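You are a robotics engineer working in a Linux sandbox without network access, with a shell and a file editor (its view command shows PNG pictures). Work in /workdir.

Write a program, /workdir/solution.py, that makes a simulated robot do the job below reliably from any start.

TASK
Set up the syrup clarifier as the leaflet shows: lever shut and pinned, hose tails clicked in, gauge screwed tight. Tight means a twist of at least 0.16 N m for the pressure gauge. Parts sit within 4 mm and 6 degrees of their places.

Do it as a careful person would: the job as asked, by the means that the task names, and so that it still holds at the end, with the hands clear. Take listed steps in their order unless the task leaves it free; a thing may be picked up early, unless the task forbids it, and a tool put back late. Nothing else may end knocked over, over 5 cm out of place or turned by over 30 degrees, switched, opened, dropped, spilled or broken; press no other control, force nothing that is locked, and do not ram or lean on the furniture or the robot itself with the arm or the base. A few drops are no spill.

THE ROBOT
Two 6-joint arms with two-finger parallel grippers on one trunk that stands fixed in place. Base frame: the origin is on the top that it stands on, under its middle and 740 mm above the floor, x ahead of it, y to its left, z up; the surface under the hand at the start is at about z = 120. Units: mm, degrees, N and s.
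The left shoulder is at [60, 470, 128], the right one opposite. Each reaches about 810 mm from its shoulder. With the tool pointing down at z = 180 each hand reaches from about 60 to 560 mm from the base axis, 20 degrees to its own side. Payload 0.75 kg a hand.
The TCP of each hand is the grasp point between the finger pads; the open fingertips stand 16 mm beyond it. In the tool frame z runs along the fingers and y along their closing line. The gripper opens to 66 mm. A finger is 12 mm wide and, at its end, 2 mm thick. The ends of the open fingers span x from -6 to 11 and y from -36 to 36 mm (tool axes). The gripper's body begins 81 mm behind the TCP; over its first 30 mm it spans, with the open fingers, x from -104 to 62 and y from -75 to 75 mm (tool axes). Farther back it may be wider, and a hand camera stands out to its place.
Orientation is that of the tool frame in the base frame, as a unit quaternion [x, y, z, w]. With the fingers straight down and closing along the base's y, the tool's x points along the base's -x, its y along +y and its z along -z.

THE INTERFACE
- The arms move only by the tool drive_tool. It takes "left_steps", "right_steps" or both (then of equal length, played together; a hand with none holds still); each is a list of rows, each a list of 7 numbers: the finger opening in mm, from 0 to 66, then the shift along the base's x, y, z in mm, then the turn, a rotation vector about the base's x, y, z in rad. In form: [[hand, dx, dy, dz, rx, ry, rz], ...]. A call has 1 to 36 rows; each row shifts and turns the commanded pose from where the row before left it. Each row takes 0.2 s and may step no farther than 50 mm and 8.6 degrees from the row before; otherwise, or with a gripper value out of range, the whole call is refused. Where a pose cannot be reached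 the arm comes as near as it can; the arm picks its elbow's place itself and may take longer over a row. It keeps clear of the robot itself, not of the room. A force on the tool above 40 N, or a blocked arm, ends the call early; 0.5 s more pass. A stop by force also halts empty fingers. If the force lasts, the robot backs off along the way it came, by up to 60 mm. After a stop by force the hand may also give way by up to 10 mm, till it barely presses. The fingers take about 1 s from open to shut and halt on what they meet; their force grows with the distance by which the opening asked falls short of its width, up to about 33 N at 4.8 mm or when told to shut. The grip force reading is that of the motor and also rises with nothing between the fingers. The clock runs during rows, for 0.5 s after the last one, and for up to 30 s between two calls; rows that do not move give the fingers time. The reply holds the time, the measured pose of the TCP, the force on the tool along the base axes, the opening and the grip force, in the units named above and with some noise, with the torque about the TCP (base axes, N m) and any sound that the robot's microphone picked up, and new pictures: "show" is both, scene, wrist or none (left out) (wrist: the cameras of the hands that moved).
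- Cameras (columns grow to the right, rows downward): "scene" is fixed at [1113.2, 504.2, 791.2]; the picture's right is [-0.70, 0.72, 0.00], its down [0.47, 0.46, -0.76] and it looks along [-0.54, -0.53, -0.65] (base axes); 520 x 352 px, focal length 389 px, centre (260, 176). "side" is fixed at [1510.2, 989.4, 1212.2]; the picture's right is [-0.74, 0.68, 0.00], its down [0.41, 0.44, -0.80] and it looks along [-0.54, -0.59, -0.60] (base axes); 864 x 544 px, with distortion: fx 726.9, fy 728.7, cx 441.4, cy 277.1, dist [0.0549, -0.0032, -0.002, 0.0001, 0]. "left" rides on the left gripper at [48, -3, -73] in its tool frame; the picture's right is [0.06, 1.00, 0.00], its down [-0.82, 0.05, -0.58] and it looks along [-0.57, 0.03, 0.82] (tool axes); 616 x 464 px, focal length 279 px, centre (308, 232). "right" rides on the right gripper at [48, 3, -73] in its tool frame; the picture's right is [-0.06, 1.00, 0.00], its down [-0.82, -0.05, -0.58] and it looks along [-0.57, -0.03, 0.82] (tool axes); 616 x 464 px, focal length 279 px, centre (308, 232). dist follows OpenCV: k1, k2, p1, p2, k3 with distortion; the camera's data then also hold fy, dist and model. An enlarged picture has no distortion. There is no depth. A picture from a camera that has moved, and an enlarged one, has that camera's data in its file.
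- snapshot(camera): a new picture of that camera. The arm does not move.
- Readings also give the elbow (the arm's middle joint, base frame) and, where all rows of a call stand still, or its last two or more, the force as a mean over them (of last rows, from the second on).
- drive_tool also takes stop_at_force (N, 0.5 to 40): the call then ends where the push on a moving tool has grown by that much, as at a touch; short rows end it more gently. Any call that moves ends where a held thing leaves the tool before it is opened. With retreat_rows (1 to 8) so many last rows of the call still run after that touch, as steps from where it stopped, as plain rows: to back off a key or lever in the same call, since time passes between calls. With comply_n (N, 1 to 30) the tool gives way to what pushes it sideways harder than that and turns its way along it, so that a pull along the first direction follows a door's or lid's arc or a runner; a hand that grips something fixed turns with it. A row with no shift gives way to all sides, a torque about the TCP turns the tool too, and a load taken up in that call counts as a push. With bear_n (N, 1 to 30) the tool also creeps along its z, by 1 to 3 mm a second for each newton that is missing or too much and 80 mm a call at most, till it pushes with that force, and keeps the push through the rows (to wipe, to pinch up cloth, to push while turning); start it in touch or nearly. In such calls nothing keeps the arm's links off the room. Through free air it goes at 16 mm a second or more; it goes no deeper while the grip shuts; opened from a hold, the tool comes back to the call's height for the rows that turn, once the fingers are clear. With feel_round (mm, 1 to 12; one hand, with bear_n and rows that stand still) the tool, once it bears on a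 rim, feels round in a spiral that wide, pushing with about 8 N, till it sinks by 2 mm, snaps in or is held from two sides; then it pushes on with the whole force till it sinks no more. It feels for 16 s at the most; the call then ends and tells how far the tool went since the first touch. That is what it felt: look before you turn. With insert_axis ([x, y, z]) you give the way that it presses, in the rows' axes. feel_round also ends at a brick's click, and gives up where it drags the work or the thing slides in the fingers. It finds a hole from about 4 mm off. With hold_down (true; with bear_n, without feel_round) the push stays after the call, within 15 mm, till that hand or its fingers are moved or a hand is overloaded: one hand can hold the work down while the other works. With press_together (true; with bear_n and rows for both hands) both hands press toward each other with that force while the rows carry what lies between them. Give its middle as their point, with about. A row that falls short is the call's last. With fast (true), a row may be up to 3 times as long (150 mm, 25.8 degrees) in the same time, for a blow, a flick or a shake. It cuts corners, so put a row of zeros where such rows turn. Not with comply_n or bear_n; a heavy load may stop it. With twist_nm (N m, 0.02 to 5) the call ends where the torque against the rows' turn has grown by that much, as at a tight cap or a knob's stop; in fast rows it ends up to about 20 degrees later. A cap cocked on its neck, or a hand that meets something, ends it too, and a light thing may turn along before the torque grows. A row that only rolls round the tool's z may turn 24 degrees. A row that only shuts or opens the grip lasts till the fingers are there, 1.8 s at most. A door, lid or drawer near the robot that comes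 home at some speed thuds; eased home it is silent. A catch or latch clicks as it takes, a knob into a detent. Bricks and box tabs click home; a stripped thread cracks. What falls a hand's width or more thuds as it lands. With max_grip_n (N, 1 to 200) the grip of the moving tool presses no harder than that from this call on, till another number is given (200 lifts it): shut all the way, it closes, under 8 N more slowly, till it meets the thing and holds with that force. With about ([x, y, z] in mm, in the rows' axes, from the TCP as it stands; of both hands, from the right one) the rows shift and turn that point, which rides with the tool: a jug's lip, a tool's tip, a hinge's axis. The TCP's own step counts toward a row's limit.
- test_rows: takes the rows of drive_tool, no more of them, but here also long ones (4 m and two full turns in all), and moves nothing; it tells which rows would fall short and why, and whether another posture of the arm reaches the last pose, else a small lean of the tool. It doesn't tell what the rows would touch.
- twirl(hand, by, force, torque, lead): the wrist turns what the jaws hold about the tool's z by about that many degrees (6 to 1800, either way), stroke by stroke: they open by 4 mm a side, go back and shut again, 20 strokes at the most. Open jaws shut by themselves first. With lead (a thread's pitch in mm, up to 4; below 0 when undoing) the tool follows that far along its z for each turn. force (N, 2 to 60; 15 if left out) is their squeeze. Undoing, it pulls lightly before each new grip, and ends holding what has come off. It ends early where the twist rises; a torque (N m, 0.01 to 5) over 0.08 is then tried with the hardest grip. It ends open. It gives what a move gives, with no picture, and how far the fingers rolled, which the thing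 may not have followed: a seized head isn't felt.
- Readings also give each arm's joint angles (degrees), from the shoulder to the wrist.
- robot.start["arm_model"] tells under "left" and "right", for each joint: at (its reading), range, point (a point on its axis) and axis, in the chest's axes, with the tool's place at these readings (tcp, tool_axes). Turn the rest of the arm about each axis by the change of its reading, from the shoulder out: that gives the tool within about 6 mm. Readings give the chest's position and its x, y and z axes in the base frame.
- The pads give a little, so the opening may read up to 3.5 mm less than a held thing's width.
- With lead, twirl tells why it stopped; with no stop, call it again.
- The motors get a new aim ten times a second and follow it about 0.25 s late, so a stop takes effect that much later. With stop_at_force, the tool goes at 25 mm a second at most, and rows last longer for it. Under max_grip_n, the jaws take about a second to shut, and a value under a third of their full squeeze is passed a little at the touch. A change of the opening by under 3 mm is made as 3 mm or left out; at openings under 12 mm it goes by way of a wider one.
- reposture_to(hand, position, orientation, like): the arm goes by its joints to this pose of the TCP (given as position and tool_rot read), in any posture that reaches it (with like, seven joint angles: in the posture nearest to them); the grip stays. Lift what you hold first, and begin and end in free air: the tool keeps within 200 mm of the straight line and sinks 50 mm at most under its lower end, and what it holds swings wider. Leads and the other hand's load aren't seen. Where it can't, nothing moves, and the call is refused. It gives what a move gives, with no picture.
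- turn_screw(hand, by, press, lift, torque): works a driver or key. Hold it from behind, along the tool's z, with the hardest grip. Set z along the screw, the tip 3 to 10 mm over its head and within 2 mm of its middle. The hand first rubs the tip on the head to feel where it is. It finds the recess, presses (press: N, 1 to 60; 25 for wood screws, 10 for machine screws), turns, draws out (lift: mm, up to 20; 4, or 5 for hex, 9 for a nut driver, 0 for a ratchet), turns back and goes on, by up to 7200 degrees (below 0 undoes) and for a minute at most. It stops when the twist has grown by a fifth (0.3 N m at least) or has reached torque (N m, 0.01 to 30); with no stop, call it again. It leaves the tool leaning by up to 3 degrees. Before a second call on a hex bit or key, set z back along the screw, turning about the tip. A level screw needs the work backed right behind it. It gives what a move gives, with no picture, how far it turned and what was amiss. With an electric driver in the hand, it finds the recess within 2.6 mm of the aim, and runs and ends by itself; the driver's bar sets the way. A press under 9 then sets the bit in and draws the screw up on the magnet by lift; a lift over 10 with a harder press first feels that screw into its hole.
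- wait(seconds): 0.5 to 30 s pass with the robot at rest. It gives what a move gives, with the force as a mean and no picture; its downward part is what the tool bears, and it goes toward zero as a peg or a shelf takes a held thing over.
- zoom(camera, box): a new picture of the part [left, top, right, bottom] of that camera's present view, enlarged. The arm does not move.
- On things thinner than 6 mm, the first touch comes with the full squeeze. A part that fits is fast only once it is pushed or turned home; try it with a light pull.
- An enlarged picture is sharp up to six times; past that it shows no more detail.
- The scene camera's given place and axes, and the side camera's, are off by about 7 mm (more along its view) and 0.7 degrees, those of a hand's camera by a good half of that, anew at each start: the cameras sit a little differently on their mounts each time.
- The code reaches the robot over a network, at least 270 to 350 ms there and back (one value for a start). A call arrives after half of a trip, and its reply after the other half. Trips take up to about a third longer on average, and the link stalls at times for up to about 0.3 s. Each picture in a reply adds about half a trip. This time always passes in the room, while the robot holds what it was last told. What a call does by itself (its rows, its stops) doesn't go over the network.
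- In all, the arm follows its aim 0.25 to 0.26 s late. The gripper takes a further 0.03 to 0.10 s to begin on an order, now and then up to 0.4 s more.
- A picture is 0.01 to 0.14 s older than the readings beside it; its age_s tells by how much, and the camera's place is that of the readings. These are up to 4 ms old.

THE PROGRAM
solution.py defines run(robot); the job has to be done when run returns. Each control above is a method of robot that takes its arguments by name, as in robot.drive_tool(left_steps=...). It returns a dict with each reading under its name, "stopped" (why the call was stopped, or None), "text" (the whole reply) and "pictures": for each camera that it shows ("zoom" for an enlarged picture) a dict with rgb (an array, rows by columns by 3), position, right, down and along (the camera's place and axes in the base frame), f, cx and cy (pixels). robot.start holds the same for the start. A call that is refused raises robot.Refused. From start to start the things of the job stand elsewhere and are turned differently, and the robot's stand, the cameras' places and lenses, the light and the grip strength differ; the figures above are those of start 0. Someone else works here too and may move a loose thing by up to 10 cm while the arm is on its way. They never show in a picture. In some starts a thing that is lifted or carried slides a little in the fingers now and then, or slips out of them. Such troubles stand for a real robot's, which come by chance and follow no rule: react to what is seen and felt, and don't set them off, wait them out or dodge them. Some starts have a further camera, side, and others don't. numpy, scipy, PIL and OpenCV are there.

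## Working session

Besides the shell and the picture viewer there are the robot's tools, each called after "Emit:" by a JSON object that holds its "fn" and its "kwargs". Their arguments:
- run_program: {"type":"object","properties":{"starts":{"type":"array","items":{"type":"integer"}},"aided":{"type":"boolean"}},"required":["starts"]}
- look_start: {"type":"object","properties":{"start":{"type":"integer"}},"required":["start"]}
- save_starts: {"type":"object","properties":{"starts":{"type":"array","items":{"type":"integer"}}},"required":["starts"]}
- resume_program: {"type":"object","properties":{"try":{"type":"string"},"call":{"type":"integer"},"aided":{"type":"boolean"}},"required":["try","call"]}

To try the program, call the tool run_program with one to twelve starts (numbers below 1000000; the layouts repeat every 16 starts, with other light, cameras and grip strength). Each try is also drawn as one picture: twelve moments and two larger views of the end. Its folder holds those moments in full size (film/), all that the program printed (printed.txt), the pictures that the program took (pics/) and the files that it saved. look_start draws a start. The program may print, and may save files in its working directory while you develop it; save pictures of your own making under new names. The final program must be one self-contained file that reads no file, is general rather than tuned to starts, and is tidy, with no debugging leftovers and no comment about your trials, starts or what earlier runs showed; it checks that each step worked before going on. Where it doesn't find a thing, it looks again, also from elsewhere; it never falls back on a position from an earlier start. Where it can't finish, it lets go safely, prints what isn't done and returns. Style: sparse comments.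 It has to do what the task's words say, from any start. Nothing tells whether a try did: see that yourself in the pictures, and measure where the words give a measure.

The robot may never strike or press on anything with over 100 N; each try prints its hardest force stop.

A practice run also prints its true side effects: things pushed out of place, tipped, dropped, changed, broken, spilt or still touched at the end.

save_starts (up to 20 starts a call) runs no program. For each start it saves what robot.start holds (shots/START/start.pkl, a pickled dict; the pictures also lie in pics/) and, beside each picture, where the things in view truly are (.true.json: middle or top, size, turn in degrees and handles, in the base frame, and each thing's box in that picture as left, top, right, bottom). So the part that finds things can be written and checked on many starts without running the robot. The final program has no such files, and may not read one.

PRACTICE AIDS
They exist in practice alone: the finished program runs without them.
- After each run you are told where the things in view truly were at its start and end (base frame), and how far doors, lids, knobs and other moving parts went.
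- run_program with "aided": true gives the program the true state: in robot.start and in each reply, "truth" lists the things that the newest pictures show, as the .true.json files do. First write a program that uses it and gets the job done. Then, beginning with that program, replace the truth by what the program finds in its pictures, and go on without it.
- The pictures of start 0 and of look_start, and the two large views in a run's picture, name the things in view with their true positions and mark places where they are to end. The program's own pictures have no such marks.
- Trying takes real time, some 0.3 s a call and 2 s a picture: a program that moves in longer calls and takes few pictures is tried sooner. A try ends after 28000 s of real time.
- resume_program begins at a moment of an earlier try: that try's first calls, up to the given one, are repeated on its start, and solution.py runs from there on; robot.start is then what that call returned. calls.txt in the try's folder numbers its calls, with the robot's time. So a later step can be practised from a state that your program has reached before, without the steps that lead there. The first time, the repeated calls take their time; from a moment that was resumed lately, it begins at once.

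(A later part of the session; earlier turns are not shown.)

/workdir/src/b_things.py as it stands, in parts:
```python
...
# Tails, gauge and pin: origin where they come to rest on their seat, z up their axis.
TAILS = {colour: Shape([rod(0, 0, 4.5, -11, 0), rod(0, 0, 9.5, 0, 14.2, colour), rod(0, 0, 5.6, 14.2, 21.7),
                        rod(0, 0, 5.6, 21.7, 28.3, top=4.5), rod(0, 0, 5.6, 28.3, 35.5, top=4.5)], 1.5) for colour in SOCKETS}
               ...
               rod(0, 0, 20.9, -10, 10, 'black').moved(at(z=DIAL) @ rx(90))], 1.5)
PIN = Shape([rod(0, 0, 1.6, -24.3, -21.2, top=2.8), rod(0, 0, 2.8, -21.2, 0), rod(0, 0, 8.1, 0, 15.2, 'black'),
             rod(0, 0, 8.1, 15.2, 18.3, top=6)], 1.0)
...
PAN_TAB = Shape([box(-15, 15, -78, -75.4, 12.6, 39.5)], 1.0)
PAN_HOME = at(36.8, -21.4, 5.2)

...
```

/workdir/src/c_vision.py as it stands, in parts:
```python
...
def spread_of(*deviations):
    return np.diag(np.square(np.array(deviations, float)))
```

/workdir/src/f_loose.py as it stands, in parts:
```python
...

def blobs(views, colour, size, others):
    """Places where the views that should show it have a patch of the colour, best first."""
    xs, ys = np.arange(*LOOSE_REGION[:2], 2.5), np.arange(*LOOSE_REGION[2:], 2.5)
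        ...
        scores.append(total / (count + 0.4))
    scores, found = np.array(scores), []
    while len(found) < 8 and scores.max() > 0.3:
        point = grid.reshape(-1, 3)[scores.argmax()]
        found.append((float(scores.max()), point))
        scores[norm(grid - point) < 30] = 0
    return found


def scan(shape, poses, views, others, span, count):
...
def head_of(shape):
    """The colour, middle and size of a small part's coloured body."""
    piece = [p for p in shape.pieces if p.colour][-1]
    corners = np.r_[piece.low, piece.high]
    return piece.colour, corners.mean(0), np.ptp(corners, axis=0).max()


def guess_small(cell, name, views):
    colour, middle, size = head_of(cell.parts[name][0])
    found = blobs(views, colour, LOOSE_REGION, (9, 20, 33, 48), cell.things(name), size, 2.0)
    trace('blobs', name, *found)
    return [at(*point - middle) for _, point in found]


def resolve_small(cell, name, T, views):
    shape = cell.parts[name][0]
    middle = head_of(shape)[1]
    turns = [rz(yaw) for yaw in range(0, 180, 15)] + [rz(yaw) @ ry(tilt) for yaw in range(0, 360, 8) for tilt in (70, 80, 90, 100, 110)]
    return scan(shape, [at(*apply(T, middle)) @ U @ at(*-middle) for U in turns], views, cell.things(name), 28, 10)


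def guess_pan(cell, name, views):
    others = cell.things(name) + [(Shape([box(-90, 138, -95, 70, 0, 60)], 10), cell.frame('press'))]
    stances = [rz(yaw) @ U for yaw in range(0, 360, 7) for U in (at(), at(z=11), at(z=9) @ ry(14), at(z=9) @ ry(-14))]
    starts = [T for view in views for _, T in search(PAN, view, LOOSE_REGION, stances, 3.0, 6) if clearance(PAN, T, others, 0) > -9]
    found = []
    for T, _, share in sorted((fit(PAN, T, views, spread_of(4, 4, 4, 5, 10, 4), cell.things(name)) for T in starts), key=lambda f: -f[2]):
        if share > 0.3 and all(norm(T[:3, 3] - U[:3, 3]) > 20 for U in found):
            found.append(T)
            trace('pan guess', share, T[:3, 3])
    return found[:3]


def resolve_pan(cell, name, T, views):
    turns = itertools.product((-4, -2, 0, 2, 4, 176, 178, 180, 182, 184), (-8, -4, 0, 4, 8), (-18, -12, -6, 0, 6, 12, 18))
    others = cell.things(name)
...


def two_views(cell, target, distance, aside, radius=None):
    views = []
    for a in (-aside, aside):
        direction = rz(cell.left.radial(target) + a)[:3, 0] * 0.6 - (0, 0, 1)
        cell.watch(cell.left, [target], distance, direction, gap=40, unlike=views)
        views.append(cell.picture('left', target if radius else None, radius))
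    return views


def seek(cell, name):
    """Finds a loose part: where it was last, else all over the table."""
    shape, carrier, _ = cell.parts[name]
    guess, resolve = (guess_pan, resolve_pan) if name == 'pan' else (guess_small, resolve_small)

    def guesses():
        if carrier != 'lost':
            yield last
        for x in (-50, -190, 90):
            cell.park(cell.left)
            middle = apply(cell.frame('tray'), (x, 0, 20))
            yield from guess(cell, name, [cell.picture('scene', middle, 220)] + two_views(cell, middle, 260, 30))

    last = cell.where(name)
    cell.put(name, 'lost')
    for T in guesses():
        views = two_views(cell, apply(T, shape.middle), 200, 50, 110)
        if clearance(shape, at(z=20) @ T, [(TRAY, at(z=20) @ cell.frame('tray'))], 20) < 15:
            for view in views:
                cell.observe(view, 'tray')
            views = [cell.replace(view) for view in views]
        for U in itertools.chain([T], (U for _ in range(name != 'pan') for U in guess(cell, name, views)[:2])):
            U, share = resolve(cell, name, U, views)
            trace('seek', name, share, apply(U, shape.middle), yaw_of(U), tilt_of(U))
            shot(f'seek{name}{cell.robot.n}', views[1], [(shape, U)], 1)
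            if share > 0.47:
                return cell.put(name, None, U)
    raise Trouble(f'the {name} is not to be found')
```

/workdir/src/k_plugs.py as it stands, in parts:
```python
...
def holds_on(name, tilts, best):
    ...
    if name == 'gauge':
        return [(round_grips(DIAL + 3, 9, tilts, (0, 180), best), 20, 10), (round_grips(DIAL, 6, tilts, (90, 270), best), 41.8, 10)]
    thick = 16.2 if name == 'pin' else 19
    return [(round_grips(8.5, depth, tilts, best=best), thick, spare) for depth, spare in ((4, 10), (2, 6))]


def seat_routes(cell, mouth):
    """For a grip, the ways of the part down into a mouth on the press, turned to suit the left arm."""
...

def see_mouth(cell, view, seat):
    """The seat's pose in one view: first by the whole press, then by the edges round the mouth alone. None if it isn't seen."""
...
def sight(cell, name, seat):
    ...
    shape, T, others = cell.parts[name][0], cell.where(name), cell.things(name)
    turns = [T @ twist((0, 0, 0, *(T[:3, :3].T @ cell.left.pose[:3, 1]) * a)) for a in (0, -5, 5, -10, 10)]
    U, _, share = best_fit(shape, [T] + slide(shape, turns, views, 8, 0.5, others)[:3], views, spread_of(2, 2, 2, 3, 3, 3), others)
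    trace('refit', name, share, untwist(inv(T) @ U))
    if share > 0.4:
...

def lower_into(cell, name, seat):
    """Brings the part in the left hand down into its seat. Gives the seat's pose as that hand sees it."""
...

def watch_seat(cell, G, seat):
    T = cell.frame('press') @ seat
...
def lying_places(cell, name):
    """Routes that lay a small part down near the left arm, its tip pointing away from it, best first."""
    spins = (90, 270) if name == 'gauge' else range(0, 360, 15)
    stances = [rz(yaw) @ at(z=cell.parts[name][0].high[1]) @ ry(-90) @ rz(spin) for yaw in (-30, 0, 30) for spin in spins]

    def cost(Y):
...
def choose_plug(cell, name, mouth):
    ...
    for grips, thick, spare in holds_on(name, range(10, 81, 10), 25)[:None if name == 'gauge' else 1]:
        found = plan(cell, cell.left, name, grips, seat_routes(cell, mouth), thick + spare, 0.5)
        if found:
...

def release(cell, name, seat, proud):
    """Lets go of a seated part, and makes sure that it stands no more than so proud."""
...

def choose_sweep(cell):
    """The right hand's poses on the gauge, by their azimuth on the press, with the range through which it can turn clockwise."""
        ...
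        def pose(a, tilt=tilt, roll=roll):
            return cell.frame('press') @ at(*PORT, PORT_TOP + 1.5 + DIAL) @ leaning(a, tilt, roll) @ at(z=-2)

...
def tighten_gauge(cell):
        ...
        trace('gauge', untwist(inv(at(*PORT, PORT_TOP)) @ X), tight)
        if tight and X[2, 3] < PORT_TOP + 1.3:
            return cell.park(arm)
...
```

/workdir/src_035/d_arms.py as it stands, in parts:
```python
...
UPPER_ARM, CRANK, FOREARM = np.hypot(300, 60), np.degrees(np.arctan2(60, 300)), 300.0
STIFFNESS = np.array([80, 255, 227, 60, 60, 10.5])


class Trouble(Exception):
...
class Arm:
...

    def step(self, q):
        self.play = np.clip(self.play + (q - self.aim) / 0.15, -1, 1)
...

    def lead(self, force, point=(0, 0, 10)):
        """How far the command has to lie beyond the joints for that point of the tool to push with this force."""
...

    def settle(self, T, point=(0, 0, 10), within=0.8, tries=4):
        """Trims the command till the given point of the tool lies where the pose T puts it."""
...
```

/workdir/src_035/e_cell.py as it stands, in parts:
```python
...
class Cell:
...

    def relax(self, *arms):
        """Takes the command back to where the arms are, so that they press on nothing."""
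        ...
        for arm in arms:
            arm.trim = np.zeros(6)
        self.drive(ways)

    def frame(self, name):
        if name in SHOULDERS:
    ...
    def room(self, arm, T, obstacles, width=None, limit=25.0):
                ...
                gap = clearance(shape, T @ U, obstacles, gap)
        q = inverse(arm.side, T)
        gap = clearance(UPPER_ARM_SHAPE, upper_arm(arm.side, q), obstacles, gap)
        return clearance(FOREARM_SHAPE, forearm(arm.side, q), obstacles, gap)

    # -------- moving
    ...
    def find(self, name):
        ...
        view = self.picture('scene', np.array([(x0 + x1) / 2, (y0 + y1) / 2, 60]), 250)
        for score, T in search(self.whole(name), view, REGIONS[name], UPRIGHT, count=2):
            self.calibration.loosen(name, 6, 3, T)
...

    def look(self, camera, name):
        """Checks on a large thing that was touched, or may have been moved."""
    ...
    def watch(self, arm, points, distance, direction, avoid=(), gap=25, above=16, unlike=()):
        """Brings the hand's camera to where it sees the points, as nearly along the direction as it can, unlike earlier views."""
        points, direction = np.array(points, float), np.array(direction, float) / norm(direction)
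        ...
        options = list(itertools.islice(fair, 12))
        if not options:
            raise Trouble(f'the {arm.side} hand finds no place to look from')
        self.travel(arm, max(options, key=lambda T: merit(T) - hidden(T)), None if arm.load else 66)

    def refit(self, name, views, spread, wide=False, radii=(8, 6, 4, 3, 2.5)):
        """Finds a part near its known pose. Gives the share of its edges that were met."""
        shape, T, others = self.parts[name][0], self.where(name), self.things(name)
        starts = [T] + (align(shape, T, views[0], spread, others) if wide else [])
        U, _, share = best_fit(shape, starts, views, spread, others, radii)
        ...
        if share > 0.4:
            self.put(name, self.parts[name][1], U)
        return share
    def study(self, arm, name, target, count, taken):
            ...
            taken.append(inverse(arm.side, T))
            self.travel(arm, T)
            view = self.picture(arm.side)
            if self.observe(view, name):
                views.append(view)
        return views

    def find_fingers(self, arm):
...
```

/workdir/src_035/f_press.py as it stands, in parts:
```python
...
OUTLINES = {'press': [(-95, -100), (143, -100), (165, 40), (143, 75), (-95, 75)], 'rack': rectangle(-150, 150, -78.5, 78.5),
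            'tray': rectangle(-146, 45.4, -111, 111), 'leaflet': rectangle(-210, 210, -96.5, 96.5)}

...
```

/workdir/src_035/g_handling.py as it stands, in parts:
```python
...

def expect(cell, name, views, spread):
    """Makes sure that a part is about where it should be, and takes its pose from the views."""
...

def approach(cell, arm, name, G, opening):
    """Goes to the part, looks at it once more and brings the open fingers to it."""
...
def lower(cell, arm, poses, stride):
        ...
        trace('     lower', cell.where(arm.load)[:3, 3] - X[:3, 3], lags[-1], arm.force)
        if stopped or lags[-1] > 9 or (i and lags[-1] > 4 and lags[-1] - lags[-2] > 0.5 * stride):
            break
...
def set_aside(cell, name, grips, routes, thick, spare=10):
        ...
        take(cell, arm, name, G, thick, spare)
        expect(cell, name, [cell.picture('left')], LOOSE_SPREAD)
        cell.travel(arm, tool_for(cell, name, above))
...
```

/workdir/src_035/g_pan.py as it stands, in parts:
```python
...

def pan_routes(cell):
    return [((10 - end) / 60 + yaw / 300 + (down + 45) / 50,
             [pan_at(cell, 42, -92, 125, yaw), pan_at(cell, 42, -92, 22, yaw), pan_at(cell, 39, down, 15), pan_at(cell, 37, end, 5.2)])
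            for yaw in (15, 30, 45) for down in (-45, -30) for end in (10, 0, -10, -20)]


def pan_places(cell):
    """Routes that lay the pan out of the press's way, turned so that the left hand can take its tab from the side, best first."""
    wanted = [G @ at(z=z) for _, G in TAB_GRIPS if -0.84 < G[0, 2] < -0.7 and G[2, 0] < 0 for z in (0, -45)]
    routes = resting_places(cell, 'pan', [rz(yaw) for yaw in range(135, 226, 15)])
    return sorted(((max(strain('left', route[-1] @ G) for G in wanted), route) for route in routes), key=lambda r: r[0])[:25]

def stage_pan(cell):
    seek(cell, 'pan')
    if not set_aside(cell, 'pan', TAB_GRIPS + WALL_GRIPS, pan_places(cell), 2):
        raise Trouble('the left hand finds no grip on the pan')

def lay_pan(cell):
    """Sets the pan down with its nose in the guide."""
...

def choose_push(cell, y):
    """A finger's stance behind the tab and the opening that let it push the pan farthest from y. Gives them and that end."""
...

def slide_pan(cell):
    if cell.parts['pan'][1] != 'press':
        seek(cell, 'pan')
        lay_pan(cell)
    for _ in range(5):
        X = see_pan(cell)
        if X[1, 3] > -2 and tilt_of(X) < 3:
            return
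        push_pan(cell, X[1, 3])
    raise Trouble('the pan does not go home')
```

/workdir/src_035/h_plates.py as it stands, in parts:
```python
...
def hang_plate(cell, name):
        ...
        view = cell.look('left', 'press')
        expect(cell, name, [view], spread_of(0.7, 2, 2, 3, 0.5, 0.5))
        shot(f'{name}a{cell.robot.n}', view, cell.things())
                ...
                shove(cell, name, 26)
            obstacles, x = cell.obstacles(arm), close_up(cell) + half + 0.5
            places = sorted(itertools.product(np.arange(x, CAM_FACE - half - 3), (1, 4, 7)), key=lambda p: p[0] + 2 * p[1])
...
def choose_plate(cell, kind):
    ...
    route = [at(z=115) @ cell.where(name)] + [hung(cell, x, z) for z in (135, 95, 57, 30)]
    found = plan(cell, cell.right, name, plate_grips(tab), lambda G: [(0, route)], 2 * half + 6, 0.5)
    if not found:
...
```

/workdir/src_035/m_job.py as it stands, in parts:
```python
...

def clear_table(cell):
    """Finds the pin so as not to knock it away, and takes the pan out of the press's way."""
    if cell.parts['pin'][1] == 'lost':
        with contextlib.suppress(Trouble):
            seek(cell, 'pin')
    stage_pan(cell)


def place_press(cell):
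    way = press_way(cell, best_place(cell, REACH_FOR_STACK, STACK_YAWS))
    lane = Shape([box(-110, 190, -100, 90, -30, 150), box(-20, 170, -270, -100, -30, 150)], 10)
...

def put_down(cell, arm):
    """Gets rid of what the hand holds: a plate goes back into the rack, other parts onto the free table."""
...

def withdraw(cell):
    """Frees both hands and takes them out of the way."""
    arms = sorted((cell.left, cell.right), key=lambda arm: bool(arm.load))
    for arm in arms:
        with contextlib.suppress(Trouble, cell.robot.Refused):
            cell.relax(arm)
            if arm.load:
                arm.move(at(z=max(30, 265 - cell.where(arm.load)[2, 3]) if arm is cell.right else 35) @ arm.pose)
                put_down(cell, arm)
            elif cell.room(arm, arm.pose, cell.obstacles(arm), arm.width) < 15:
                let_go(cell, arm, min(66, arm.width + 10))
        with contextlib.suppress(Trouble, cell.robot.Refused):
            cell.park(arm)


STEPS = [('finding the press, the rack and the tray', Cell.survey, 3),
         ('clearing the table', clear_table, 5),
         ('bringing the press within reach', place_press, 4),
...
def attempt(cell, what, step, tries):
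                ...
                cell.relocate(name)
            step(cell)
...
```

```bash
cd /workdir/dev; cat > t58.py <<'E'
from replay import *
r=Run('035_start57'); c=r.cell(3)
for n in range(455,474):
    r.at(c,n); q=c.right.joints
    e=[e for e in r.log if e['n']==n]
    print(n,q.round(0),*[f"{k}:{clearance(UPPER_ARM_SHAPE,upper_arm('right',q),[(sh,c.where(k))],60):.0f}/{clearance(FOREARM_SHAPE,forearm('right',q),[(sh,c.where(k))],60):.0f}" for k,(sh,_,_) in c.parts.items() if k in('leaflet','rack','press','frame 4','end 7')], np.array(c.readings['right_elbow']))
print(c.where('leaflet')[:3,3],yaw_of(c.where('leaflet')),truth(9)['clarifier leaflet'])
c=r.cell(4);print(c.where('leaflet')[:3,3])
E
python3 t58.py; ls ../runs/035_start57/ | grep -v png; ls ../runs/035_start57/film; tail -5 ../runs/035_start57/printed.txt
```

```text
455 [ 67.  28.  58. -39.  63.  55.] press:60/60 rack:60/60 frame 4:60/60 end 7:60/60 leaflet:60/58 [ 135.  -287.9  361.9]
456 [ 66.  30.  54. -37.  64.  53.] press:60/60 rack:60/60 frame 4:60/60 end 7:60/60 leaflet:56/55 [ 142.  -280.1  353. ]
457 [ 65.  33.  50. -35.  65.  51.] press:60/60 rack:60/60 frame 4:60/60 end 7:60/60 leaflet:49/46 [ 150.  -273.   344.1]
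458 [ 64.  36.  46. -33.  66.  49.] press:60/60 rack:60/60 frame 4:60/60 end 7:60/60 leaflet:41/35 [ 156.9 -264.9  333.1]
459 [ 63.  38.  45. -32.  67.  48.] press:60/60 rack:60/60 frame 4:60/60 end 7:60/60 leaflet:37/28 [ 163.2 -260.   326.1]
460 [ 62.  39.  43. -30.  67.  47.] press:60/60 rack:60/60 frame 4:60/60 end 7:60/60 leaflet:31/21 [ 168.9 -256.   318. ]
461 [ 62.  42.  41. -28.  68.  46.] press:60/60 rack:60/60 frame 4:60/60 end 7:60/60 leaflet:25/12 [ 174.  -251.9  310. ]
462 [ 61.  43.  40. -27.  69.  45.] press:60/60 rack:60/60 frame 4:60/60 end 7:60/60 leaflet:20/5 [ 178.1 -247.8  303. ]
463 [ 61.  45.  39. -26.  69.  45.] press:60/60 rack:60/60 frame 4:60/60 end 7:60/60 leaflet:17/-0 [ 180.9 -246.1  297.1]
464 [ 60.  43.  42. -26.  67.  45.] press:60/60 rack:60/60 frame 4:60/60 end 7:60/60 leaflet:22/7 [ 181.  -250.1  303.1]
465 [ 60.  43.  43. -26.  67.  45.] press:60/60 rack:60/60 frame 4:60/60 end 7:60/60 leaflet:22/8 [ 180.9 -250.9  303.9]
466 [ 60.  43.  41. -26.  68.  45.] press:60/60 rack:60/60 frame 4:60/60 end 7:60/60 leaflet:21/5 [ 181.1 -250.1  302. ]
467 [ 61.  45.  37. -26.  70.  44.] press:60/60 rack:60/60 frame 4:60/60 end 7:60/60 leaflet:15/-4 [ 181.8 -243.   292.8]
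468 [ 61.  45.  39. -26.  69.  45.] press:60/60 rack:60/60 frame 4:60/60 end 7:60/60 leaflet:16/-3 [ 181.8 -243.   292.8]
469 [ 61.  45.  40. -26.  68.  46.] press:60/60 rack:60/60 frame 4:60/60 end 7:60/60 leaflet:15/-3 [ 181.8 -243.   292.8]
470 [ 61.  45.  42. -27.  66.  47.] press:60/60 rack:60/60 frame 4:60/60 end 7:60/60 leaflet:16/-1 [ 180.9 -244.1  294. ]
471 [ 61.  45.  43. -27.  65.  47.] press:60/60 rack:60/60 frame 4:60/60 end 7:60/60 leaflet:16/-0 [ 181.1 -244.   296. ]
472 [ 61.  44.  44. -27.  64.  47.] press:60/60 rack:60/60 frame 4:60/60 end 7:60/60 leaflet:17/2 [ 180.1 -244.9  296.9]
473 [ 63.  38.  49. -28.  66.  48.] press:60/60 rack:60/60 frame 4:60/60 end 7:60/60 leaflet:36/29 [ 162.  -259.9  324.9]
calls.txt
ck_0.pkl
ck_1.pkl
ck_10.pkl
ck_2.pkl
ck_3.pkl
ck_4.pkl
ck_5.pkl
ck_6.pkl
ck_7.pkl
ck_8.pkl
ck_9.pkl
film
log.pkl
pics
printed.txt
solution.py
trace.txt
00_0s.png
01_55s.png
02_111s.png
03_199s.png
04_290s.png
05_454s.png
06_622s.png
07_896s.png
08_1047s.png
09_1294s.png
10_1512s.png
11_1822s.pngTraceback (most recent call last):
  File "/workdir/dev/t58.py", line 7, in <module>
    print(c.where('leaflet')[:3,3],yaw_of(c.where('leaflet')),truth(9)['clarifier leaflet'])
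                                                              ~~~~~~~~^^^^^^^^^^^^^^^^^^^^^
KeyError: 'clarifier leaflet'
```

```bash
cd /workdir; python3 - <<'E'
def sub(p,a,b,cnt=1):
    s=open(p).read(); assert s.count(a)>=1,(p,a); open(p,'w').write(s.replace(a,b) if cnt==0 else s.replace(a,b,cnt))
def between(p,a,b,new):
    s=open(p).read(); i=s.index(a); j=s.index(b,i+1) if b else len(s); open(p,'w').write(s[:i]+new+s[j:])
# things
p='src/b_things.py'
between(p,'TAILS = {','PIN = Shape','''TAILS = {colour: Shape([rod(0, 0, 3.8, -11.3, -10.4, top=4.8), rod(0, 0, 4.8, -10.4, 0), rod(0, 0, 9.5, 0, 14.1, colour), rod(0, 0, 5.5, 14.1, 21.7),
                        rod(0, 0, 5.5, 21.7, 28.2, top=4.6), rod(0, 0, 5.6, 28.2, 35.3, top=4.4)], 1.5) for colour in SOCKETS}
DIAL = 34.2
GAUGE = Shape([rod(0, 0, 2.9, -8, -6, top=3.9), rod(0, 0, 3.9, -6, 0),
               prism([rz(a)[:2, 0] * 7.5 for a in range(30, 390, 60)], 0, 14.5, 'yellow'),
               rod(0, 0, 20.9, -9.8, 9.8, 'black').moved(at(z=DIAL) @ rx(90))], 1.5)
''')
# vision
p='src/c_vision.py'
sub(p,'''    return np.diag(np.square(np.array(deviations, float)))
''','''    return np.diag(np.square(np.array(deviations, float)))


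def pivoted(spread, point):
    """The same spread, with its turns about the point."""
    J = np.eye(6)
    J[:3, 3:] = np.radians(np.cross(np.eye(3), point))
    return J @ spread @ J.T
''')
# cell
p='src/e_cell.py'
between(p,'    def relax(','    def frame(','''    def relax(self, *arms, weight=0.0):
        """Takes the command back to where the arms are, so that they only bear down with this weight."""
        for arm in arms:
            arm.aim, arm.play = arm.joints, np.zeros(6)
            arm.trim = arm.lead(np.array([0, 0, -weight]))
        self.drive({arm: [arm.aim] * 2 for arm in arms})

''')
sub(p,'''        q = inverse(arm.side, T)
        gap = clearance(UPPER_ARM_SHAPE, upper_arm(arm.side, q), obstacles, gap)
        return clearance(FOREARM_SHAPE, forearm(arm.side, q), obstacles, gap)
''','''        return arm.elbow_room(T, obstacles, gap)
''')
between(p,'        for score, T in search(self.whole','    def look(','''        x, P = self.calibration.x.copy(), self.calibration.P.copy()
        for _, T in search(self.whole(name), view, REGIONS[name], UPRIGHT, count=2):
            self.calibration.loosen(name, 6, 3, T)
            trace('find', name, self.calibration[name])
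            if self.observe(view, name):
                return True
        self.calibration.x, self.calibration.P = x, P
        return False

''')
sub(p,'''        """Brings the hand's camera to where it sees the points, as nearly along the direction as it can, unlike earlier views."""''',
 '''        """Brings the hand's camera to see the points, nearly along the direction and unlike earlier views. Gives whether it could."""''')
sub(p,'''        if not options:
            raise Trouble(f'the {arm.side} hand finds no place to look from')
        self.travel(arm, max(options, key=lambda T: merit(T) - hidden(T)), None if arm.load else 66)
''','''        if options:
            self.travel(arm, max(options, key=lambda T: merit(T) - hidden(T)), None if arm.load else 66)
        return bool(options)
''')
sub(p,'''        shape, T, others = self.parts[name][0], self.where(name), self.things(name)
        starts = [T]''','''        (shape, carrier, U), T, others = self.parts[name], self.where(name), self.things(name)
        spread = pivoted(spread, apply(inv(U), PINCH)) if carrier in SHOULDERS else spread
        starts = [T]''')
sub(p,"self.put(name, self.parts[name][1], U)","self.put(name, carrier, U)")
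sub(p,'''            self.travel(arm, T)
            view = self.picture(arm.side)
            if self.observe(view, name):
                views.append(view)
        return views
''','''            self.travel(arm, T)
            self.observe(self.picture(arm.side), name)
''')
sub(p,'''        views = []
        for _ in range(count):
            if not poses:
                break
''','''        for _ in range(count if poses else 0):
''')
p='src/d_arms.py'
sub(p,'''    def step(self, q):''','''    def elbow_room(self, T, obstacles, limit):
        q = inverse(self.side, T)
        gap = clearance(UPPER_ARM_SHAPE, upper_arm(self.side, q), obstacles, limit)
        return clearance(FOREARM_SHAPE, forearm(self.side, q), obstacles, gap)

    def step(self, q):''')
sub(p,"STIFFNESS = np.array([80, 255, 227, 60, 60, 10.5])\n","STIFFNESS = np.array([80, 255, 227, 60, 60, 10.5])\nPINCH = np.array([3.5, 0, 10])\n")
sub(p,"def lead(self, force, point=(0, 0, 10))","def lead(self, force, point=PINCH)")
sub(p,"def settle(self, T, point=(0, 0, 10),","def settle(self, T, point=PINCH,")
# loose
p='src/f_loose.py'
sub(p,'''    scores, found = np.array(scores), []
    while len(found) < 8 and scores.max() > 0.3:
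        point = grid.reshape(-1, 3)[scores.argmax()]
        found.append((float(scores.max()), point))
''','''    scores, found = np.array(scores), []
    for outline in unlikely:
        scores[:, gaps(np.array(rectangle(-3, 3, -3, 3)), [outline], grid[0, ..., :2]) < 0] *= 0.65
    while len(found) < 3 and scores.max() > 0.4:
        point = grid.reshape(-1, 3)[scores.argmax()]
        found.append(point)
        trace('   blob', float(scores.max()), point)
''')
sub(p,'''def blobs(views, colour, size, others):
    """Places where the views that should show it have a patch of the colour, best first."""''','''def blobs(views, colour, size, others, unlikely):
    """Places where the views that should show it have a patch of the colour, best first; those within the outlines count less."""''')
sub(p,"if p.colour][-1]","if p.colour][0]")
sub(p,"np.ptp(corners, axis=0).max()","np.ptp(corners, axis=0).max() + 1")
between(p,'def guess_small(','def guess_pan(','''def guess_small(cell, name, views):
    colour, middle, size = head_of(cell.parts[name][0])
    unlikely = [outline_of(n, cell.where(n)) for n in ('press', 'rack', 'leaflet', 'pan') if cell.parts[n][1] != 'lost']
    return [at(*point - middle) for point in blobs(views, colour, size, cell.things(name), unlikely)]


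def resolve_small(cell, name, T, views):
    shape = cell.parts[name][0]
    colour, middle, size = head_of(shape)
    spins, tilts = ((0, 90), (75, 90, 110)) if name == 'gauge' else ((0,), (70, 80, 90, 100, 110))
    turns = [rz(yaw) for yaw in range(0, 180, 15)]
    turns += [rz(yaw) @ ry(tilt) @ rz(spin) for yaw in range(0, 360, 8) for tilt in tilts for spin in spins]
    T, share = scan(shape, [at(*apply(T, middle)) @ U @ at(*-middle) for U in turns], views, cell.things(name), 28, 10)
    return T, share * (np.mean([patchiness(view, apply(T, [[middle]]), colour, size) for view in views]) > 0.25)


''')
between(p,'def guess_pan(','def resolve_pan(','''def guess_pan(cell, name, views):
    solid = [(Shape([box(-17, 17, -98, 98, -30, 40)], 10), cell.frame('tray')), (Shape([box(-85, 135, -60, 70, -30, 60)], 10), cell.frame('press'))]
    stances = [rz(yaw) @ U for yaw in range(0, 360, 7) for U in (at(), at(z=11), at(z=9) @ ry(14), at(z=9) @ ry(-14))]
    free = lambda T: clearance(PAN, T, cell.things(name) + solid, 0) > -9
    starts = [T for view in views for _, T in search(PAN, view, LOOSE_REGION, stances, 3.0, 6) if free(T)]
    found = []
    for T, _, share in sorted((fit(PAN, T, views, spread_of(4, 4, 4, 5, 10, 4), cell.things(name)) for T in starts), key=lambda f: -f[2]):
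        if share > 0.3 and all(norm(T[:3, 3] - U[:3, 3]) > 20 for U in found):
            found.append(T)
            trace('pan guess', share, T[:3, 3])
    return found[:3]


''')
between(p,'def two_views(',None,'''def two_views(cell, target, distance, aside, radius=None):
    views = []
    for a in (-aside, aside):
        direction = rz(cell.left.radial(target) + a)[:3, 0] * 0.6 - (0, 0, 1)
        if cell.watch(cell.left, [target], distance, direction, gap=40, unlike=views):
            views.append(cell.picture('left', target if radius else None, radius))
    return views


def seek(cell, name):
    """Finds a loose part: where it was last, else all over the table."""
    shape, carrier, _ = cell.parts[name]
    guess, resolve, sure = (guess_pan, resolve_pan, 0.47) if name == 'pan' else (guess_small, resolve_small, 0.55)

    def guesses():
        if carrier != 'lost':
            yield last
        for x in (-50, 70, -190):
            cell.park(cell.left)
            middle = apply(cell.frame('tray'), (x, 0, 20))
            yield from guess(cell, name, [cell.picture('scene', middle, 220)] + two_views(cell, middle, 260, 30))

    last, best = cell.where(name), (sure - 0.1, None)
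    cell.put(name, 'lost')
    for T in guesses():
        middle = apply(T, shape.middle)
        views = two_views(cell, middle, 200, 50, 110)
        if len(views) < 2:
            continue
        if clearance(shape, at(z=20) @ T, [(TRAY, at(z=20) @ cell.frame('tray'))], 20) < 15:
            for view in views:
                cell.observe(view, 'tray')
            views = [cell.replace(view) for view in views]
        nearby = (U for _ in range(name != 'pan') for U in guess(cell, name, views)[:2])
        for U in itertools.chain([T], nearby):
            U, share = resolve(cell, name, U, views)
            trace('seek', name, share, apply(U, shape.middle), yaw_of(U), tilt_of(U))
            shot(f'seek{name}{cell.robot.n}', views[1], [(shape, U)], 1)
            if share > sure:
                return cell.put(name, None, U)
            best = max(best, (share, U), key=lambda found: found[0])
    if best[1] is None:
        raise Trouble(f'the {name} is not to be found')
    cell.put(name, None, best[1])


''')
sub('src/f_press.py',"'leaflet': rectangle(-210, 210, -96.5, 96.5)}","'leaflet': rectangle(-210, 210, -96.5, 96.5), 'pan': rectangle(-33, 33, -78, 75)}")
# handling
p='src/g_handling.py'
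between(p,'def expect(','def approach(','''def spot(cell, name, views, spread):
    """Takes a part's pose from the views, if it is about where it should be. Gives whether it was."""
    return cell.refit(name, views, spread) > 0.5 or cell.refit(name, views, 3 * spread, wide=True) > 0.4


def expect(cell, name, views, spread):
    if not spot(cell, name, views, spread):
        shot(f'missing{name}{cell.robot.n}', views[0], cell.things(), 1)
        cell.put(name, None)
        raise Trouble(f'the {name} is not where it should be')


''')
sub(p,"if stopped or lags[-1] > 9 or (i and lags[-1] > 4 and lags[-1] - lags[-2] > 0.5 * stride):","if stopped or lags[-1] > 11 or (i and lags[-1] > max(4, lags[-2] + 0.5 * stride) and arm.force[2] > 3.5):")
sub(p,"expect(cell, name, [cell.picture('left')], LOOSE_SPREAD)","spot(cell, name, [cell.picture('left')], LOOSE_SPREAD)",0)
# plates
p='src/h_plates.py'
sub(p,'''        expect(cell, name, [view], spread_of(0.7, 2, 2, 3, 0.5, 0.5))''','''        spot(cell, name, [view], spread_of(0.7, 2, 2, 3, 0.5, 0.5))''')
between(p,'            obstacles, x = cell.obstacles(arm), close_up','        arm.trim = np.zeros(6)\n        for z in','''            obstacles, nearest, farthest = cell.obstacles(arm), close_up(cell) + half + 2, CAM_FACE - half - 2
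            places = sorted(itertools.product(np.arange(min(nearest, farthest - 1), farthest), (1, 4, 7)), key=lambda p: p[0] + 2 * p[1])
            free = lambda x, z: clearance(cell.hand(2 * half + 3), tool_for(cell, name, hung(cell, x, z)), obstacles, 1) > 0
            first, z = next((p for p in places if free(*p)), places[-1])
            for x in np.minimum(first + np.array([0, 3, 6]), farthest):
                go(x, 26, 4)
                short = lower(cell, arm, [hung(cell, x, z - 2)], 8)
                trace('hung', name, x, z, short, untwist(inv(hung(cell, x)) @ cell.where(name)))
                if short < 6:
                    return let_go(cell, arm, 2 * half + 5, 'press', hung(cell, x))
''')
sub(p,'''    found = plan(cell, cell.right, name, plate_grips(tab), lambda G: [(0, route)], 2 * half + 6, 0.5)''',
'''    cramp = lambda G: 1 - cell.right.elbow_room(hung(cell, x) @ G, [(LEAFLET, cell.where('leaflet'))], 14) / 14
    found = plan(cell, cell.right, name, plate_grips(tab), lambda G: [(cramp(G), route)], 2 * half + 6, 0.5)''')
E
python3 dev/build.py; cd dev; python3 -c "
from truth import *
s=pivoted(spread_of(0,0,0,0,0,1),np.array([0,10,0.])); print(s*100); x=np.array([0,0,0,0,0,1.]); J=np.eye(6); J[:3,3:]=np.radians(np.cross(np.eye(3),[0,10,0.])); print(apply(twist(J@x),[0,10,0]))"; grep -n "watch(" ../src/*.py
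```

```text
[[  3.05   0.     0.     0.     0.    17.45]
 [  0.     0.     0.     0.     0.     0.  ]
 [  0.     0.     0.     0.     0.     0.  ]
 [  0.     0.     0.     0.     0.     0.  ]
 [  0.     0.     0.     0.     0.     0.  ]
 [ 17.45   0.     0.     0.     0.   100.  ]]
[ 0. 10.  0.]
../src/e_cell.py:226:    def watch(self, arm, points, distance, direction, avoid=(), gap=25, above=16, unlike=()):
../src/f_loose.py:101:        if cell.watch(cell.left, [target], distance, direction, gap=40, unlike=views):
../src/g_pan.py:60:    cell.watch(cell.left, apply(cell.where('pan'), [(0, -77, 30), (0, -40, 10)]), 220, P[:3, :3] @ (-0.5, 0.5, -1))
../src/h_plates.py:35:    cell.watch(cell.left, apply(P, [(50, -50, 250), (50, 50, 250), (50, 0, 150), (0, 0, 135)]), 290, P[:3, :3] @ (-1, 0, -0.6), avoid)
../src/h_plates.py:106:        cell.watch(cell.right, apply(T, [(0, 0, 0), (0, 0, 20)]), 240, (0.3, 0.3, -1))
../src/j_lever.py:12:        cell.watch(cell.left, marks, 210, direction)
../src/k_plugs.py:112:    cell.watch(cell.right, apply(T, [(0, 0, 0), (0, 0, 10), (0, 0, 20)]), 220, across, avoid)
```

```bash
cd /workdir; cat > dev/edit.py <<'E'
import os; os.chdir('/workdir')
def sub(p,a,b,cnt=1):
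    s=open(p).read(); assert s.count(a)>=1,(p,a); open(p,'w').write(s.replace(a,b) if cnt==0 else s.replace(a,b,cnt))
def between(p,a,b,new):
    s=open(p).read(); i=s.index(a); j=s.index(b,i+1) if b else len(s); open(p,'w').write(s[:i]+new+s[j:])
E
cd dev; python3 - <<'E'
from edit import *
sub('src/b_things.py','PAN_HOME = at(36.8, -21.4, 5.2)','PAN_HOME = at(36.2, -20.4, 5.2)')
p='src/g_pan.py'
between(p,'def pan_routes(','def pan_places(','''def pan_routes(cell):
    """Ways in over the guide's rim; a pan that is part way in already only needs their end."""
    nose = apply(inv(cell.frame('press')) @ cell.where('pan'), (0, 75.4, 0))
    first = 2 if 10 < nose[0] < 75 and -90 < nose[1] < 70 else 0
    return [((10 - end) / 60 + yaw / 300 + (turned + 45) / 50,
             [pan_at(cell, *point) for point in ((42, -92, 125, yaw), (42, -92, 24, yaw), (40, turned, 22), (37, end, 20), (36.6, end, 6.5))[first:]])
            for yaw in (15, 30, 45) for turned in (-45, -30) for end in (10, 0, -10, -20)]


''')
between(p,'def lay_pan(','def choose_push(','''def lay_pan(cell, G, route):
    """Sets the pan down with its nose in the guide, while the right hand's camera watches."""
    arm, P = cell.left, cell.frame('press')
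    avoid = [(shape, Y @ U) for Y in route for shape, U in ((cell.hand(12), G), (PAN, at()))]
    route = [inv(P) @ Y for Y in route]
    cell.watch(cell.right, apply(P, [(38, y, 25) for y in (-150, -110, -70, -30, 0)]), 280, P[:3, :3] @ (0.15, 0, -1), avoid, 35)
    take(cell, arm, 'pan', G, 2.6)
    spot(cell, 'pan', [cell.picture('left')], LOOSE_SPREAD)
    if len(route) > 3:
        cell.travel(arm, tool_for(cell, 'pan', cell.frame('press') @ route.pop(0)))
    for Y in route:
        view = cell.look('right', 'press')
        spot(cell, 'pan', [view], spread_of(1.5, 1.5, 1.5, 2.5, 1, 1))
        shot(f'laypan{cell.robot.n}', view, cell.things(), 1)
        T = tool_for(cell, 'pan', cell.frame('press') @ Y)
        stopped = arm.move(T, 6)
        miss = arm.settle(T, within=1.5, tries=2)
        trace('   lay', miss, untwist(inv(cell.frame('press') @ Y) @ cell.where('pan')), arm.force)
        if stopped or miss > 8:
            raise Trouble('the pan caught on its way in')
    let_go(cell, arm, 12, 'press')
    cell.park(cell.right)


def see_pan(cell):
    """The pan's pose against its place in the press."""
    P = cell.frame('press')
    cell.watch(cell.left, apply(cell.where('pan'), [(0, -77, 30), (0, -40, 10)]), 220, P[:3, :3] @ (-0.5, 0.5, -1))
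    view = cell.look('left', 'press')
    if not spot(cell, 'pan', [view], spread_of(2, 3, 1, 2, 1, 2)):
        seek(cell, 'pan')
    shot(f'seepan{cell.robot.n}', view, cell.things(), 1)
    trace('pan at', untwist(inv(cell.frame('press') @ PAN_HOME) @ cell.where('pan')))
    return inv(cell.frame('press') @ PAN_HOME) @ cell.where('pan')


''')
between(p,'def slide_pan(',None,'''def slide_pan(cell):
    for _ in range(7):
        if cell.parts['pan'][1] == 'press':
            X = see_pan(cell)
        else:
            seek(cell, 'pan')
            X = inv(cell.frame('press') @ PAN_HOME) @ cell.where('pan')
        in_guide = abs(apply(X, (0, 75, 0))[0]) < 7 and X[1, 3] > -100 and abs(yaw_of(X)) < 12
        if in_guide and X[1, 3] > -2.5 and tilt_of(X) < 3.5:
            return cell.put('pan', 'press', cell.frame('press') @ PAN_HOME)
        routes = pan_routes(cell)
        found = None if in_guide and tilt_of(X) < 3.5 else plan(cell, cell.left, 'pan', TAB_GRIPS, lambda G: routes, 12)
        if found:
            lay_pan(cell, *found)
        elif in_guide:
            push_pan(cell, X[1, 3])
        else:
            stage_pan(cell)
    raise Trouble('the pan does not go home')


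''')
p='src/k_plugs.py'
sub(p,"""return [(round_grips(DIAL + 3, 9, tilts, (0, 180), best), 20, 10), (round_grips(DIAL, 6, tilts, (90, 270), best), 41.8, 10)]
    thick = 16.2 if name == 'pin' else 19
    return [(round_grips(8.5, depth, tilts, best=best), thick, spare) for depth, spare in ((4, 10), (2, 6))]""",
"""by_faces = round_grips(DIAL - 4, 9, tilts, (0, 180), best) + round_grips(DIAL + 3, 9, tilts, (0, 180), best)
        return [(by_faces, 19.6, 10), (round_grips(DIAL, 6, tilts, (90, 270), best), 41.8, 10)]
    thick, height = (16.2, 8.5) if name == 'pin' else (19, 10.5)
    return [(round_grips(height, depth, tilts, best=best), thick, spare) for depth, spare in ((4, 10), (2, 6))]""")
between(p,'def seat_routes(','def see_mouth(','''def seat_routes(cell, name, mouth):
    """For a grip, the ways of the part down into a mouth on the press, turned so that the left hand reaches and sees it."""
    S, view = cell.frame('press') @ mouth, View('left', cell.robot.start['pictures']['left'])
    rim, press = apply(S, rod(0, 0, 10, 0, 0.5).high[::3]), [(cell.whole('press'), cell.frame('press'))]

    def routes(G):
        for aside in range(-45, 46, 15):
            Y = S @ rz(cell.left.radial(S[:3, 3]) + aside - bearing((S @ G)[:3, 2]))
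            view.pose = cell.eye(cell.left, at(z=8 - cell.parts[name][0].low[2]) @ Y @ G)
            yield abs(aside) / 120 + 0.8 * (1 - view.shows(rim, press).mean()), [at(z=45) @ Y, Y]
    return routes


''')
sub(p,"seat_routes(cell, mouth), thick","seat_routes(cell, name, mouth), thick")
sub(p,"""    turns = [T @ twist((0, 0, 0, *(T[:3, :3].T @ cell.left.pose[:3, 1]) * a)) for a in (0, -5, 5, -10, 10)]
    U, _, share = best_fit(shape, [T] + slide(shape, turns, views, 8, 0.5, others)[:3], views, spread_of(2, 2, 2, 3, 3, 3), others)
""","""    pinch = cell.left.pose @ at(*PINCH) if cell.left.load else T @ rz(cell.left.radial(T[:3, 3]) - yaw_of(T))
    turns = [pinch @ ry(a) @ inv(pinch) @ T for a in range(-16, 17, 4)]
    spread = pivoted(spread_of(1.5, 1.5, 1.5, 3, 3, 3), apply(inv(T), pinch[:3, 3]))
    U, _, share = best_fit(shape, [T] + slide(shape, turns, views, 7, 0.5, others)[:4], views, spread, others)
""")
between(p,'def lower_into(','def watch_seat(','''def tip_of(cell, name, S):
    return apply(inv(S) @ cell.where(name), (0, 0, cell.parts[name][0].low[2]))


def feel_in(cell, name, S):
    """Lowers the part lightly while steering its tip onto the seat's axis; where it meets the rim, it circles. Gives whether it went in."""
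    arm, length = cell.left, -cell.parts[name][0].low[2]
    offset, tip, stalls = np.zeros(2), tip_of(cell, name, S), 0
    z = tip[2]
    while tip[2] > min(6 - length, -3.5):
        if stalls > 22:
            return False
        wanted = np.clip(0.2 * (stalls - 5), 0, 2.6) * rz(50 * stalls)[:2, 0]
        offset = np.clip(offset + 0.5 * (wanted - tip[:2]), -4.5, 4.5)
        z = max(z - (1.5 if tip[2] > -2 else 2.5), tip[2] - 9)
        if arm.move(tool_for(cell, name, S @ at(*offset, z + length)), 2):
            return False
        last, tip = tip, tip_of(cell, name, S)
        stalls += last[2] - tip[2] < 0.4
        trace('     feel', stalls, tip, offset, z, arm.force)
    return True


def lower_into(cell, name, seat):
    """Brings the part in the left hand down into its seat. Gives the seat's pose as that hand sees it."""
    arm, length = cell.left, -cell.parts[name][0].low[2]
    above = lambda S, z: tool_for(cell, name, S @ at(z=length + z))
    cell.travel(arm, above(cell.frame('press') @ seat, 25))
    for _ in range(4):
        cell.look('right', 'press')
        S, cell.sounds = cell.frame('press') @ seat, []
        for height in (11, 5):
            arm.move(above(S, height), 3)
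            S = sight(cell, name, seat)
            trace('  tip', tip_of(cell, name, S), tilt_of(inv(S) @ cell.where(name)))
        if feel_in(cell, name, S):
            S = sight(cell, name, seat)
            tip = tip_of(cell, name, S)
            trace('  in', tip, tilt_of(inv(S) @ cell.where(name)))
            if tip[2] < -2 and norm(tip[:2]) < 3.5:
                return S
        arm.move(above(S, 25), 5)
    raise Trouble(f'the {name} does not go into its seat')


def press_home(cell, name, S, forces):
    """Pushes the part straight down its seat, ever harder, till it clicks."""
    arm, aside = cell.left, np.zeros(3)
    arm.move(tool_for(cell, name, S @ at(*tip_of(cell, name, S)[:2])), 2)
    for force in forces:
        if 'snap' in cell.sounds:
            break
        arm.trim = arm.lead(aside - (0, 0, force), cell.parts[name][2][:3, 3])
        stopped = cell.drive({arm: [arm.aim] * 2})
        trace('  push', force, untwist(inv(S) @ cell.where(name)), arm.force, cell.sounds)
        aside += 0.6 * arm.force * (1, 1, 0)
        if stopped:
            break


''')
between(p,'def release(','def choose_sweep(','''def release(cell, name, seat):
    """Lets go of a seated part, and makes sure that it stands straight in its seat. Gives how proud it stands."""
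    cell.relax(cell.left, weight=3)
    let_go(cell, cell.left, cell.left.width + 13, 'press', cell.frame('press') @ seat)
    X = inv(sight(cell, name, seat)) @ cell.where(name)
    trace('seated', name, untwist(X), cell.sounds)
    cell.put(name, 'press', cell.frame('press') @ seat @ X)
    if norm(X[:2, 3]) > 3 or tilt_of(X) > 7:
        cell.put(name, None)
        raise Trouble(f'the {name} is not in its seat')
    cell.put(name, 'press', cell.frame('press') @ seat @ at(z=max(0, X[2, 3])) @ rz(yaw_of(X)))
    return X[2, 3]


def fit_pin(cell):
    seat, S = plug(cell, 'pin', at(*apply(cell.parts['lever'][2], (36.2, 0, 139))))
    press_home(cell, 'pin', S, (4, 8))
    if release(cell, 'pin', seat) > 1.5:
        raise Trouble('the pin is not home')


def fit_tail(cell, colour):
    seat, S = plug(cell, colour, at(*SOCKETS[colour], SOCKET_TOP))
    press_home(cell, colour, S, (6, 11, 16, 20, 24, 28, 31, 34))
    proud = release(cell, colour, seat)
    if proud > {'snap': 1.5, 'pop': -1}.get(cell.sounds[-1] if cell.sounds else None, 0.4):
        raise Trouble(f'the {colour} tail has not clicked in')


def fit_gauge(cell):
    seat, S = plug(cell, 'gauge', at(*PORT, PORT_TOP))
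    press_home(cell, 'gauge', S, (3, 6))
    if release(cell, 'gauge', seat) > 4.8:
        raise Trouble('the gauge is not in the port')


''')
sub(p,"PORT_TOP + 1.3","PORT_TOP + 2")
sub(p,"PORT_TOP + 1.5 + DIAL","PORT_TOP + 2 + DIAL")
sub(p,"""    spins = (90, 270) if name == 'gauge' else range(0, 360, 15)
    stances = [rz(yaw) @ at(z=cell.parts[name][0].high[1]) @ ry(-90) @ rz(spin) for yaw in (-30, 0, 30) for spin in spins]
""","""    turns = [rz(yaw) @ ry(-90) @ rz(spin) for yaw in (-30, 0, 30) for spin in range(0, 360, 90 if name == 'gauge' else 15)]
    stances = [at(z=-apply(U, cell.parts[name][0].skin)[:, 2].min()) @ U for U in turns]
""")
p='src/m_job.py'
between(p,'def clear_table(','def place_press(','''def clear_table(cell):
    """Finds the pin so as not to knock it away, and takes the pan out of the press's way."""
    seek(cell, 'pan')
    if cell.parts['pin'][1] == 'lost':
        with contextlib.suppress(Trouble):
            seek(cell, 'pin')
    stage_pan(cell)


''')
sub('src/g_pan.py',"""def stage_pan(cell):
    seek(cell, 'pan')
""","""def stage_pan(cell):
""")
between(p,'def put_down(','def withdraw(','''def lowest_place(cell, name):
    """The pose on the free table in which the left hand, as it holds the part, can set it down lowest."""
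    arm, (shape, _, U), options = cell.left, cell.parts[name], []
    for aside, tilt, roll in itertools.product(range(-90, 91, 15), range(0, 71, 10), range(0, 360, 45)):
        turned = leaning(aside, tilt, roll) @ U
        turned = at(*-apply(turned, shape.middle)[:2], -apply(turned, shape.skin)[:, 2].min()) @ turned
        options.append((apply(turned, shape.middle)[2] + tilt / 30, turned))
    for _, turned in sorted(options, key=lambda o: o[0]):
        if clearance(cell.hand(arm.width + 10), turned @ inv(U), [], 1) > 0:
            for above, Y in resting_places(cell, name, [turned]):
                if max(strain('left', X @ inv(U)) for X in (above, Y)) < 1 and cell.room(arm, at(z=5) @ Y @ inv(U), cell.obstacles(arm), limit=4) > 3:
                    return Y
    raise Trouble(f'there is no place for the {name}')


def put_down(cell, arm):
    """Gets rid of what the hand holds: a plate goes back into the rack, other parts onto the free table."""
    name = arm.load
    if arm is cell.right:
        Y, lift, carrier = cell.frame('rack') @ rack_slot(int(name[-1])), 125, 'rack'
        arm.move(at(z=max(30, 265 - cell.where(name)[2, 3])) @ arm.pose)
    else:
        Y, lift, carrier = lowest_place(cell, name), 45, None
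        arm.move(at(z=15 if name == 'pan' else 35) @ arm.pose)
        if name == 'pan' and cell.room(arm, at(z=90) @ arm.pose, cell.obstacles(arm), limit=1) < 0:
            arm.move(at(*cell.frame('press')[:3, 1] * -110) @ arm.pose)
    cell.travel(arm, tool_for(cell, name, at(z=lift) @ Y))
    lower(cell, arm, [at(z=-1) @ Y], 8)
    let_go(cell, arm, arm.width + 10, carrier, Y)


''')
between(p,'def withdraw(','STEPS =','''def withdraw(cell):
    """Frees both hands and takes them out of the way."""
    for arm in sorted((cell.left, cell.right), key=lambda arm: bool(arm.load)):
        for _ in range(3):
            with contextlib.suppress(Trouble, cell.robot.Refused):
                cell.relax(arm)
                if arm.load:
                    put_down(cell, arm)
                elif cell.room(arm, arm.pose, cell.obstacles(arm), arm.width) < 15:
                    let_go(cell, arm, min(66, arm.width + 10))
                cell.park(arm)
                break
        if arm.load:
            let_go(cell, arm, min(66, arm.width + 10), 'lost')


''')
sub(p,'''                cell.relocate(name)
            step(cell)''','''                with contextlib.suppress(Trouble):
                    cell.relocate(name)
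            step(cell)''')
sub(p,'''        CHECKPOINT[0](cell, str(i))
    withdraw(cell)
''','''        CHECKPOINT[0](cell, str(i))
    withdraw(cell)


def run(robot):
    work(Cell(robot))
''')
E
cd /workdir; python3 dev/build.py; python3 dev/final.py /tmp/sol.py; python3 -m pyflakes /tmp/sol.py 2>&1 | head; cd dev; cat t38.py t42.py
```

```text
2178 lines
python3.13: No module named pyflakes
from t25 import *
import io
def ready(s):
    c,D=load(s); lib.TRACE[0]=io.StringIO(); c.sounds=[]
    for a in (c.left,c.right):
        T=PARKED[a.side]; c.readings[a.side+'_position']=T[:3,3]; c.readings[a.side+'_tool_rot']=Rotation.from_matrix(T[:3,:3]).as_quat(); a.halt(); a.load=None; a.opening=66
    c.parts['pin']=(PIN,None,pickle.load(open(f'/workdir/dev/pin{s}.pkl','rb'))); c.parts['pan']=(PAN,'press',PAN_HOME)
    for i,kind in enumerate(RACKED): c.parts[f'{kind} {i}']=(PLATES[kind],'rack',rack_slot(i))
    goal=best_place(c,REACH_FOR_STACK,range(100,131,3)); c.calibration.loosen('press',0,0,press_at(*goal))
    for kind in STACK:
        name=[n for n,(_,k,_) in c.parts.items() if n.startswith(kind) and k=='rack'][-1 if kind=='pad' else 0]
        c.put(name,'press',hung(c,close_up(c)+PLATE_KINDS[kind][0]))
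    c.put('lever','press',lever_at(c,-90))
    return c,D
if __name__=='__main__':
  for s in map(int,sys.argv[1:]):
    c,D=ready(s); X=c.where('pin'); t=time.time()
    U=inv(c.frame('tray'))@X
    f=plan(c,c.left,'pin',PIN_GRIPS,seat_routes(c,at(*PIN_HOLE,139)),24,0.5)
    print(s,'in tray',apply(U,(0,0,8.5)).round(),'axis',U[:3,2].round(1),'vs radial',round(wrap(bearing(-X[:3,2])-c.left.radial(X[:3,3]))),'err',(apply(X,(0,0,-3))-D['truth']['lock pin']['centre']).round(),lib.TRACE[0].getvalue().split('plan pin')[-1][:40] if f else 'NONE',round(time.time()-t,1),flush=True)
from t38 import *
for s in map(int,sys.argv[1:]):
    c,D=ready(s); c.parts['tray']=(TRAY,'tray',at()); c.shapes={}; out=[place_of(c.frame('press')).round()]
    c.put('lever','press',lever_at(c,30))
    for arm,helper,a,b in ((c.right,c.left,30,12),(c.left,c.right,16,-97)):
        try: G,B=choose_swing(c,arm,helper,a,b); out.append(f'{180-tilt_of(G):.0f}/{180-tilt_of(B):.0f}')
        except Trouble as e: out.append('NOLEVER')
    c.put('lever','press',lever_at(c,-90))
    c.put('pin',None,lying_places(c,'pin')[0][1][-1])
    for name,mouth in (('pin',at(*PIN_HOLE,139)),('red',at(*SOCKETS['red'],142)),('blue',at(*SOCKETS['blue'],142)),('gauge',at(*PORT,139.7))):
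        lib.TRACE[0]=io.StringIO(); f=choose_plug(c,name,mouth)
        if not f and name!='pin':
            goal=best_place(c,REACH_FOR_PLUGS,range(70,131,3)); way=press_way(c,goal); out.append(f'MOVE {goal}')
            try: h,n=choose_handles(c,way); out.append(f'{n}/{len(way)} {[g[:3,3].round() for g,_ in h.values()]}')
            except Trouble: out.append('NOHOLD')
            c.calibration.loosen('press',0,0,press_at(*goal)); f=choose_plug(c,name,mouth)
        out.append(name+' '+(lib.TRACE[0].getvalue().split('plan '+name)[-1].split()[0]+f' {180-tilt_of(f[0]):.0f}' if f else 'NONE'))
        c.put(name,'press',c.frame('press')@mouth)
    try: pose,a,b=choose_sweep(c); out.append(f'sweep {180-tilt_of(pose(a)):.0f} {max(strain("right",pose(x)) for x in range(b,a+1,10)):.1f}')
    except Trouble: out.append('NOSWEEP')
    print(s,*out,sep=' | ',flush=True)
```

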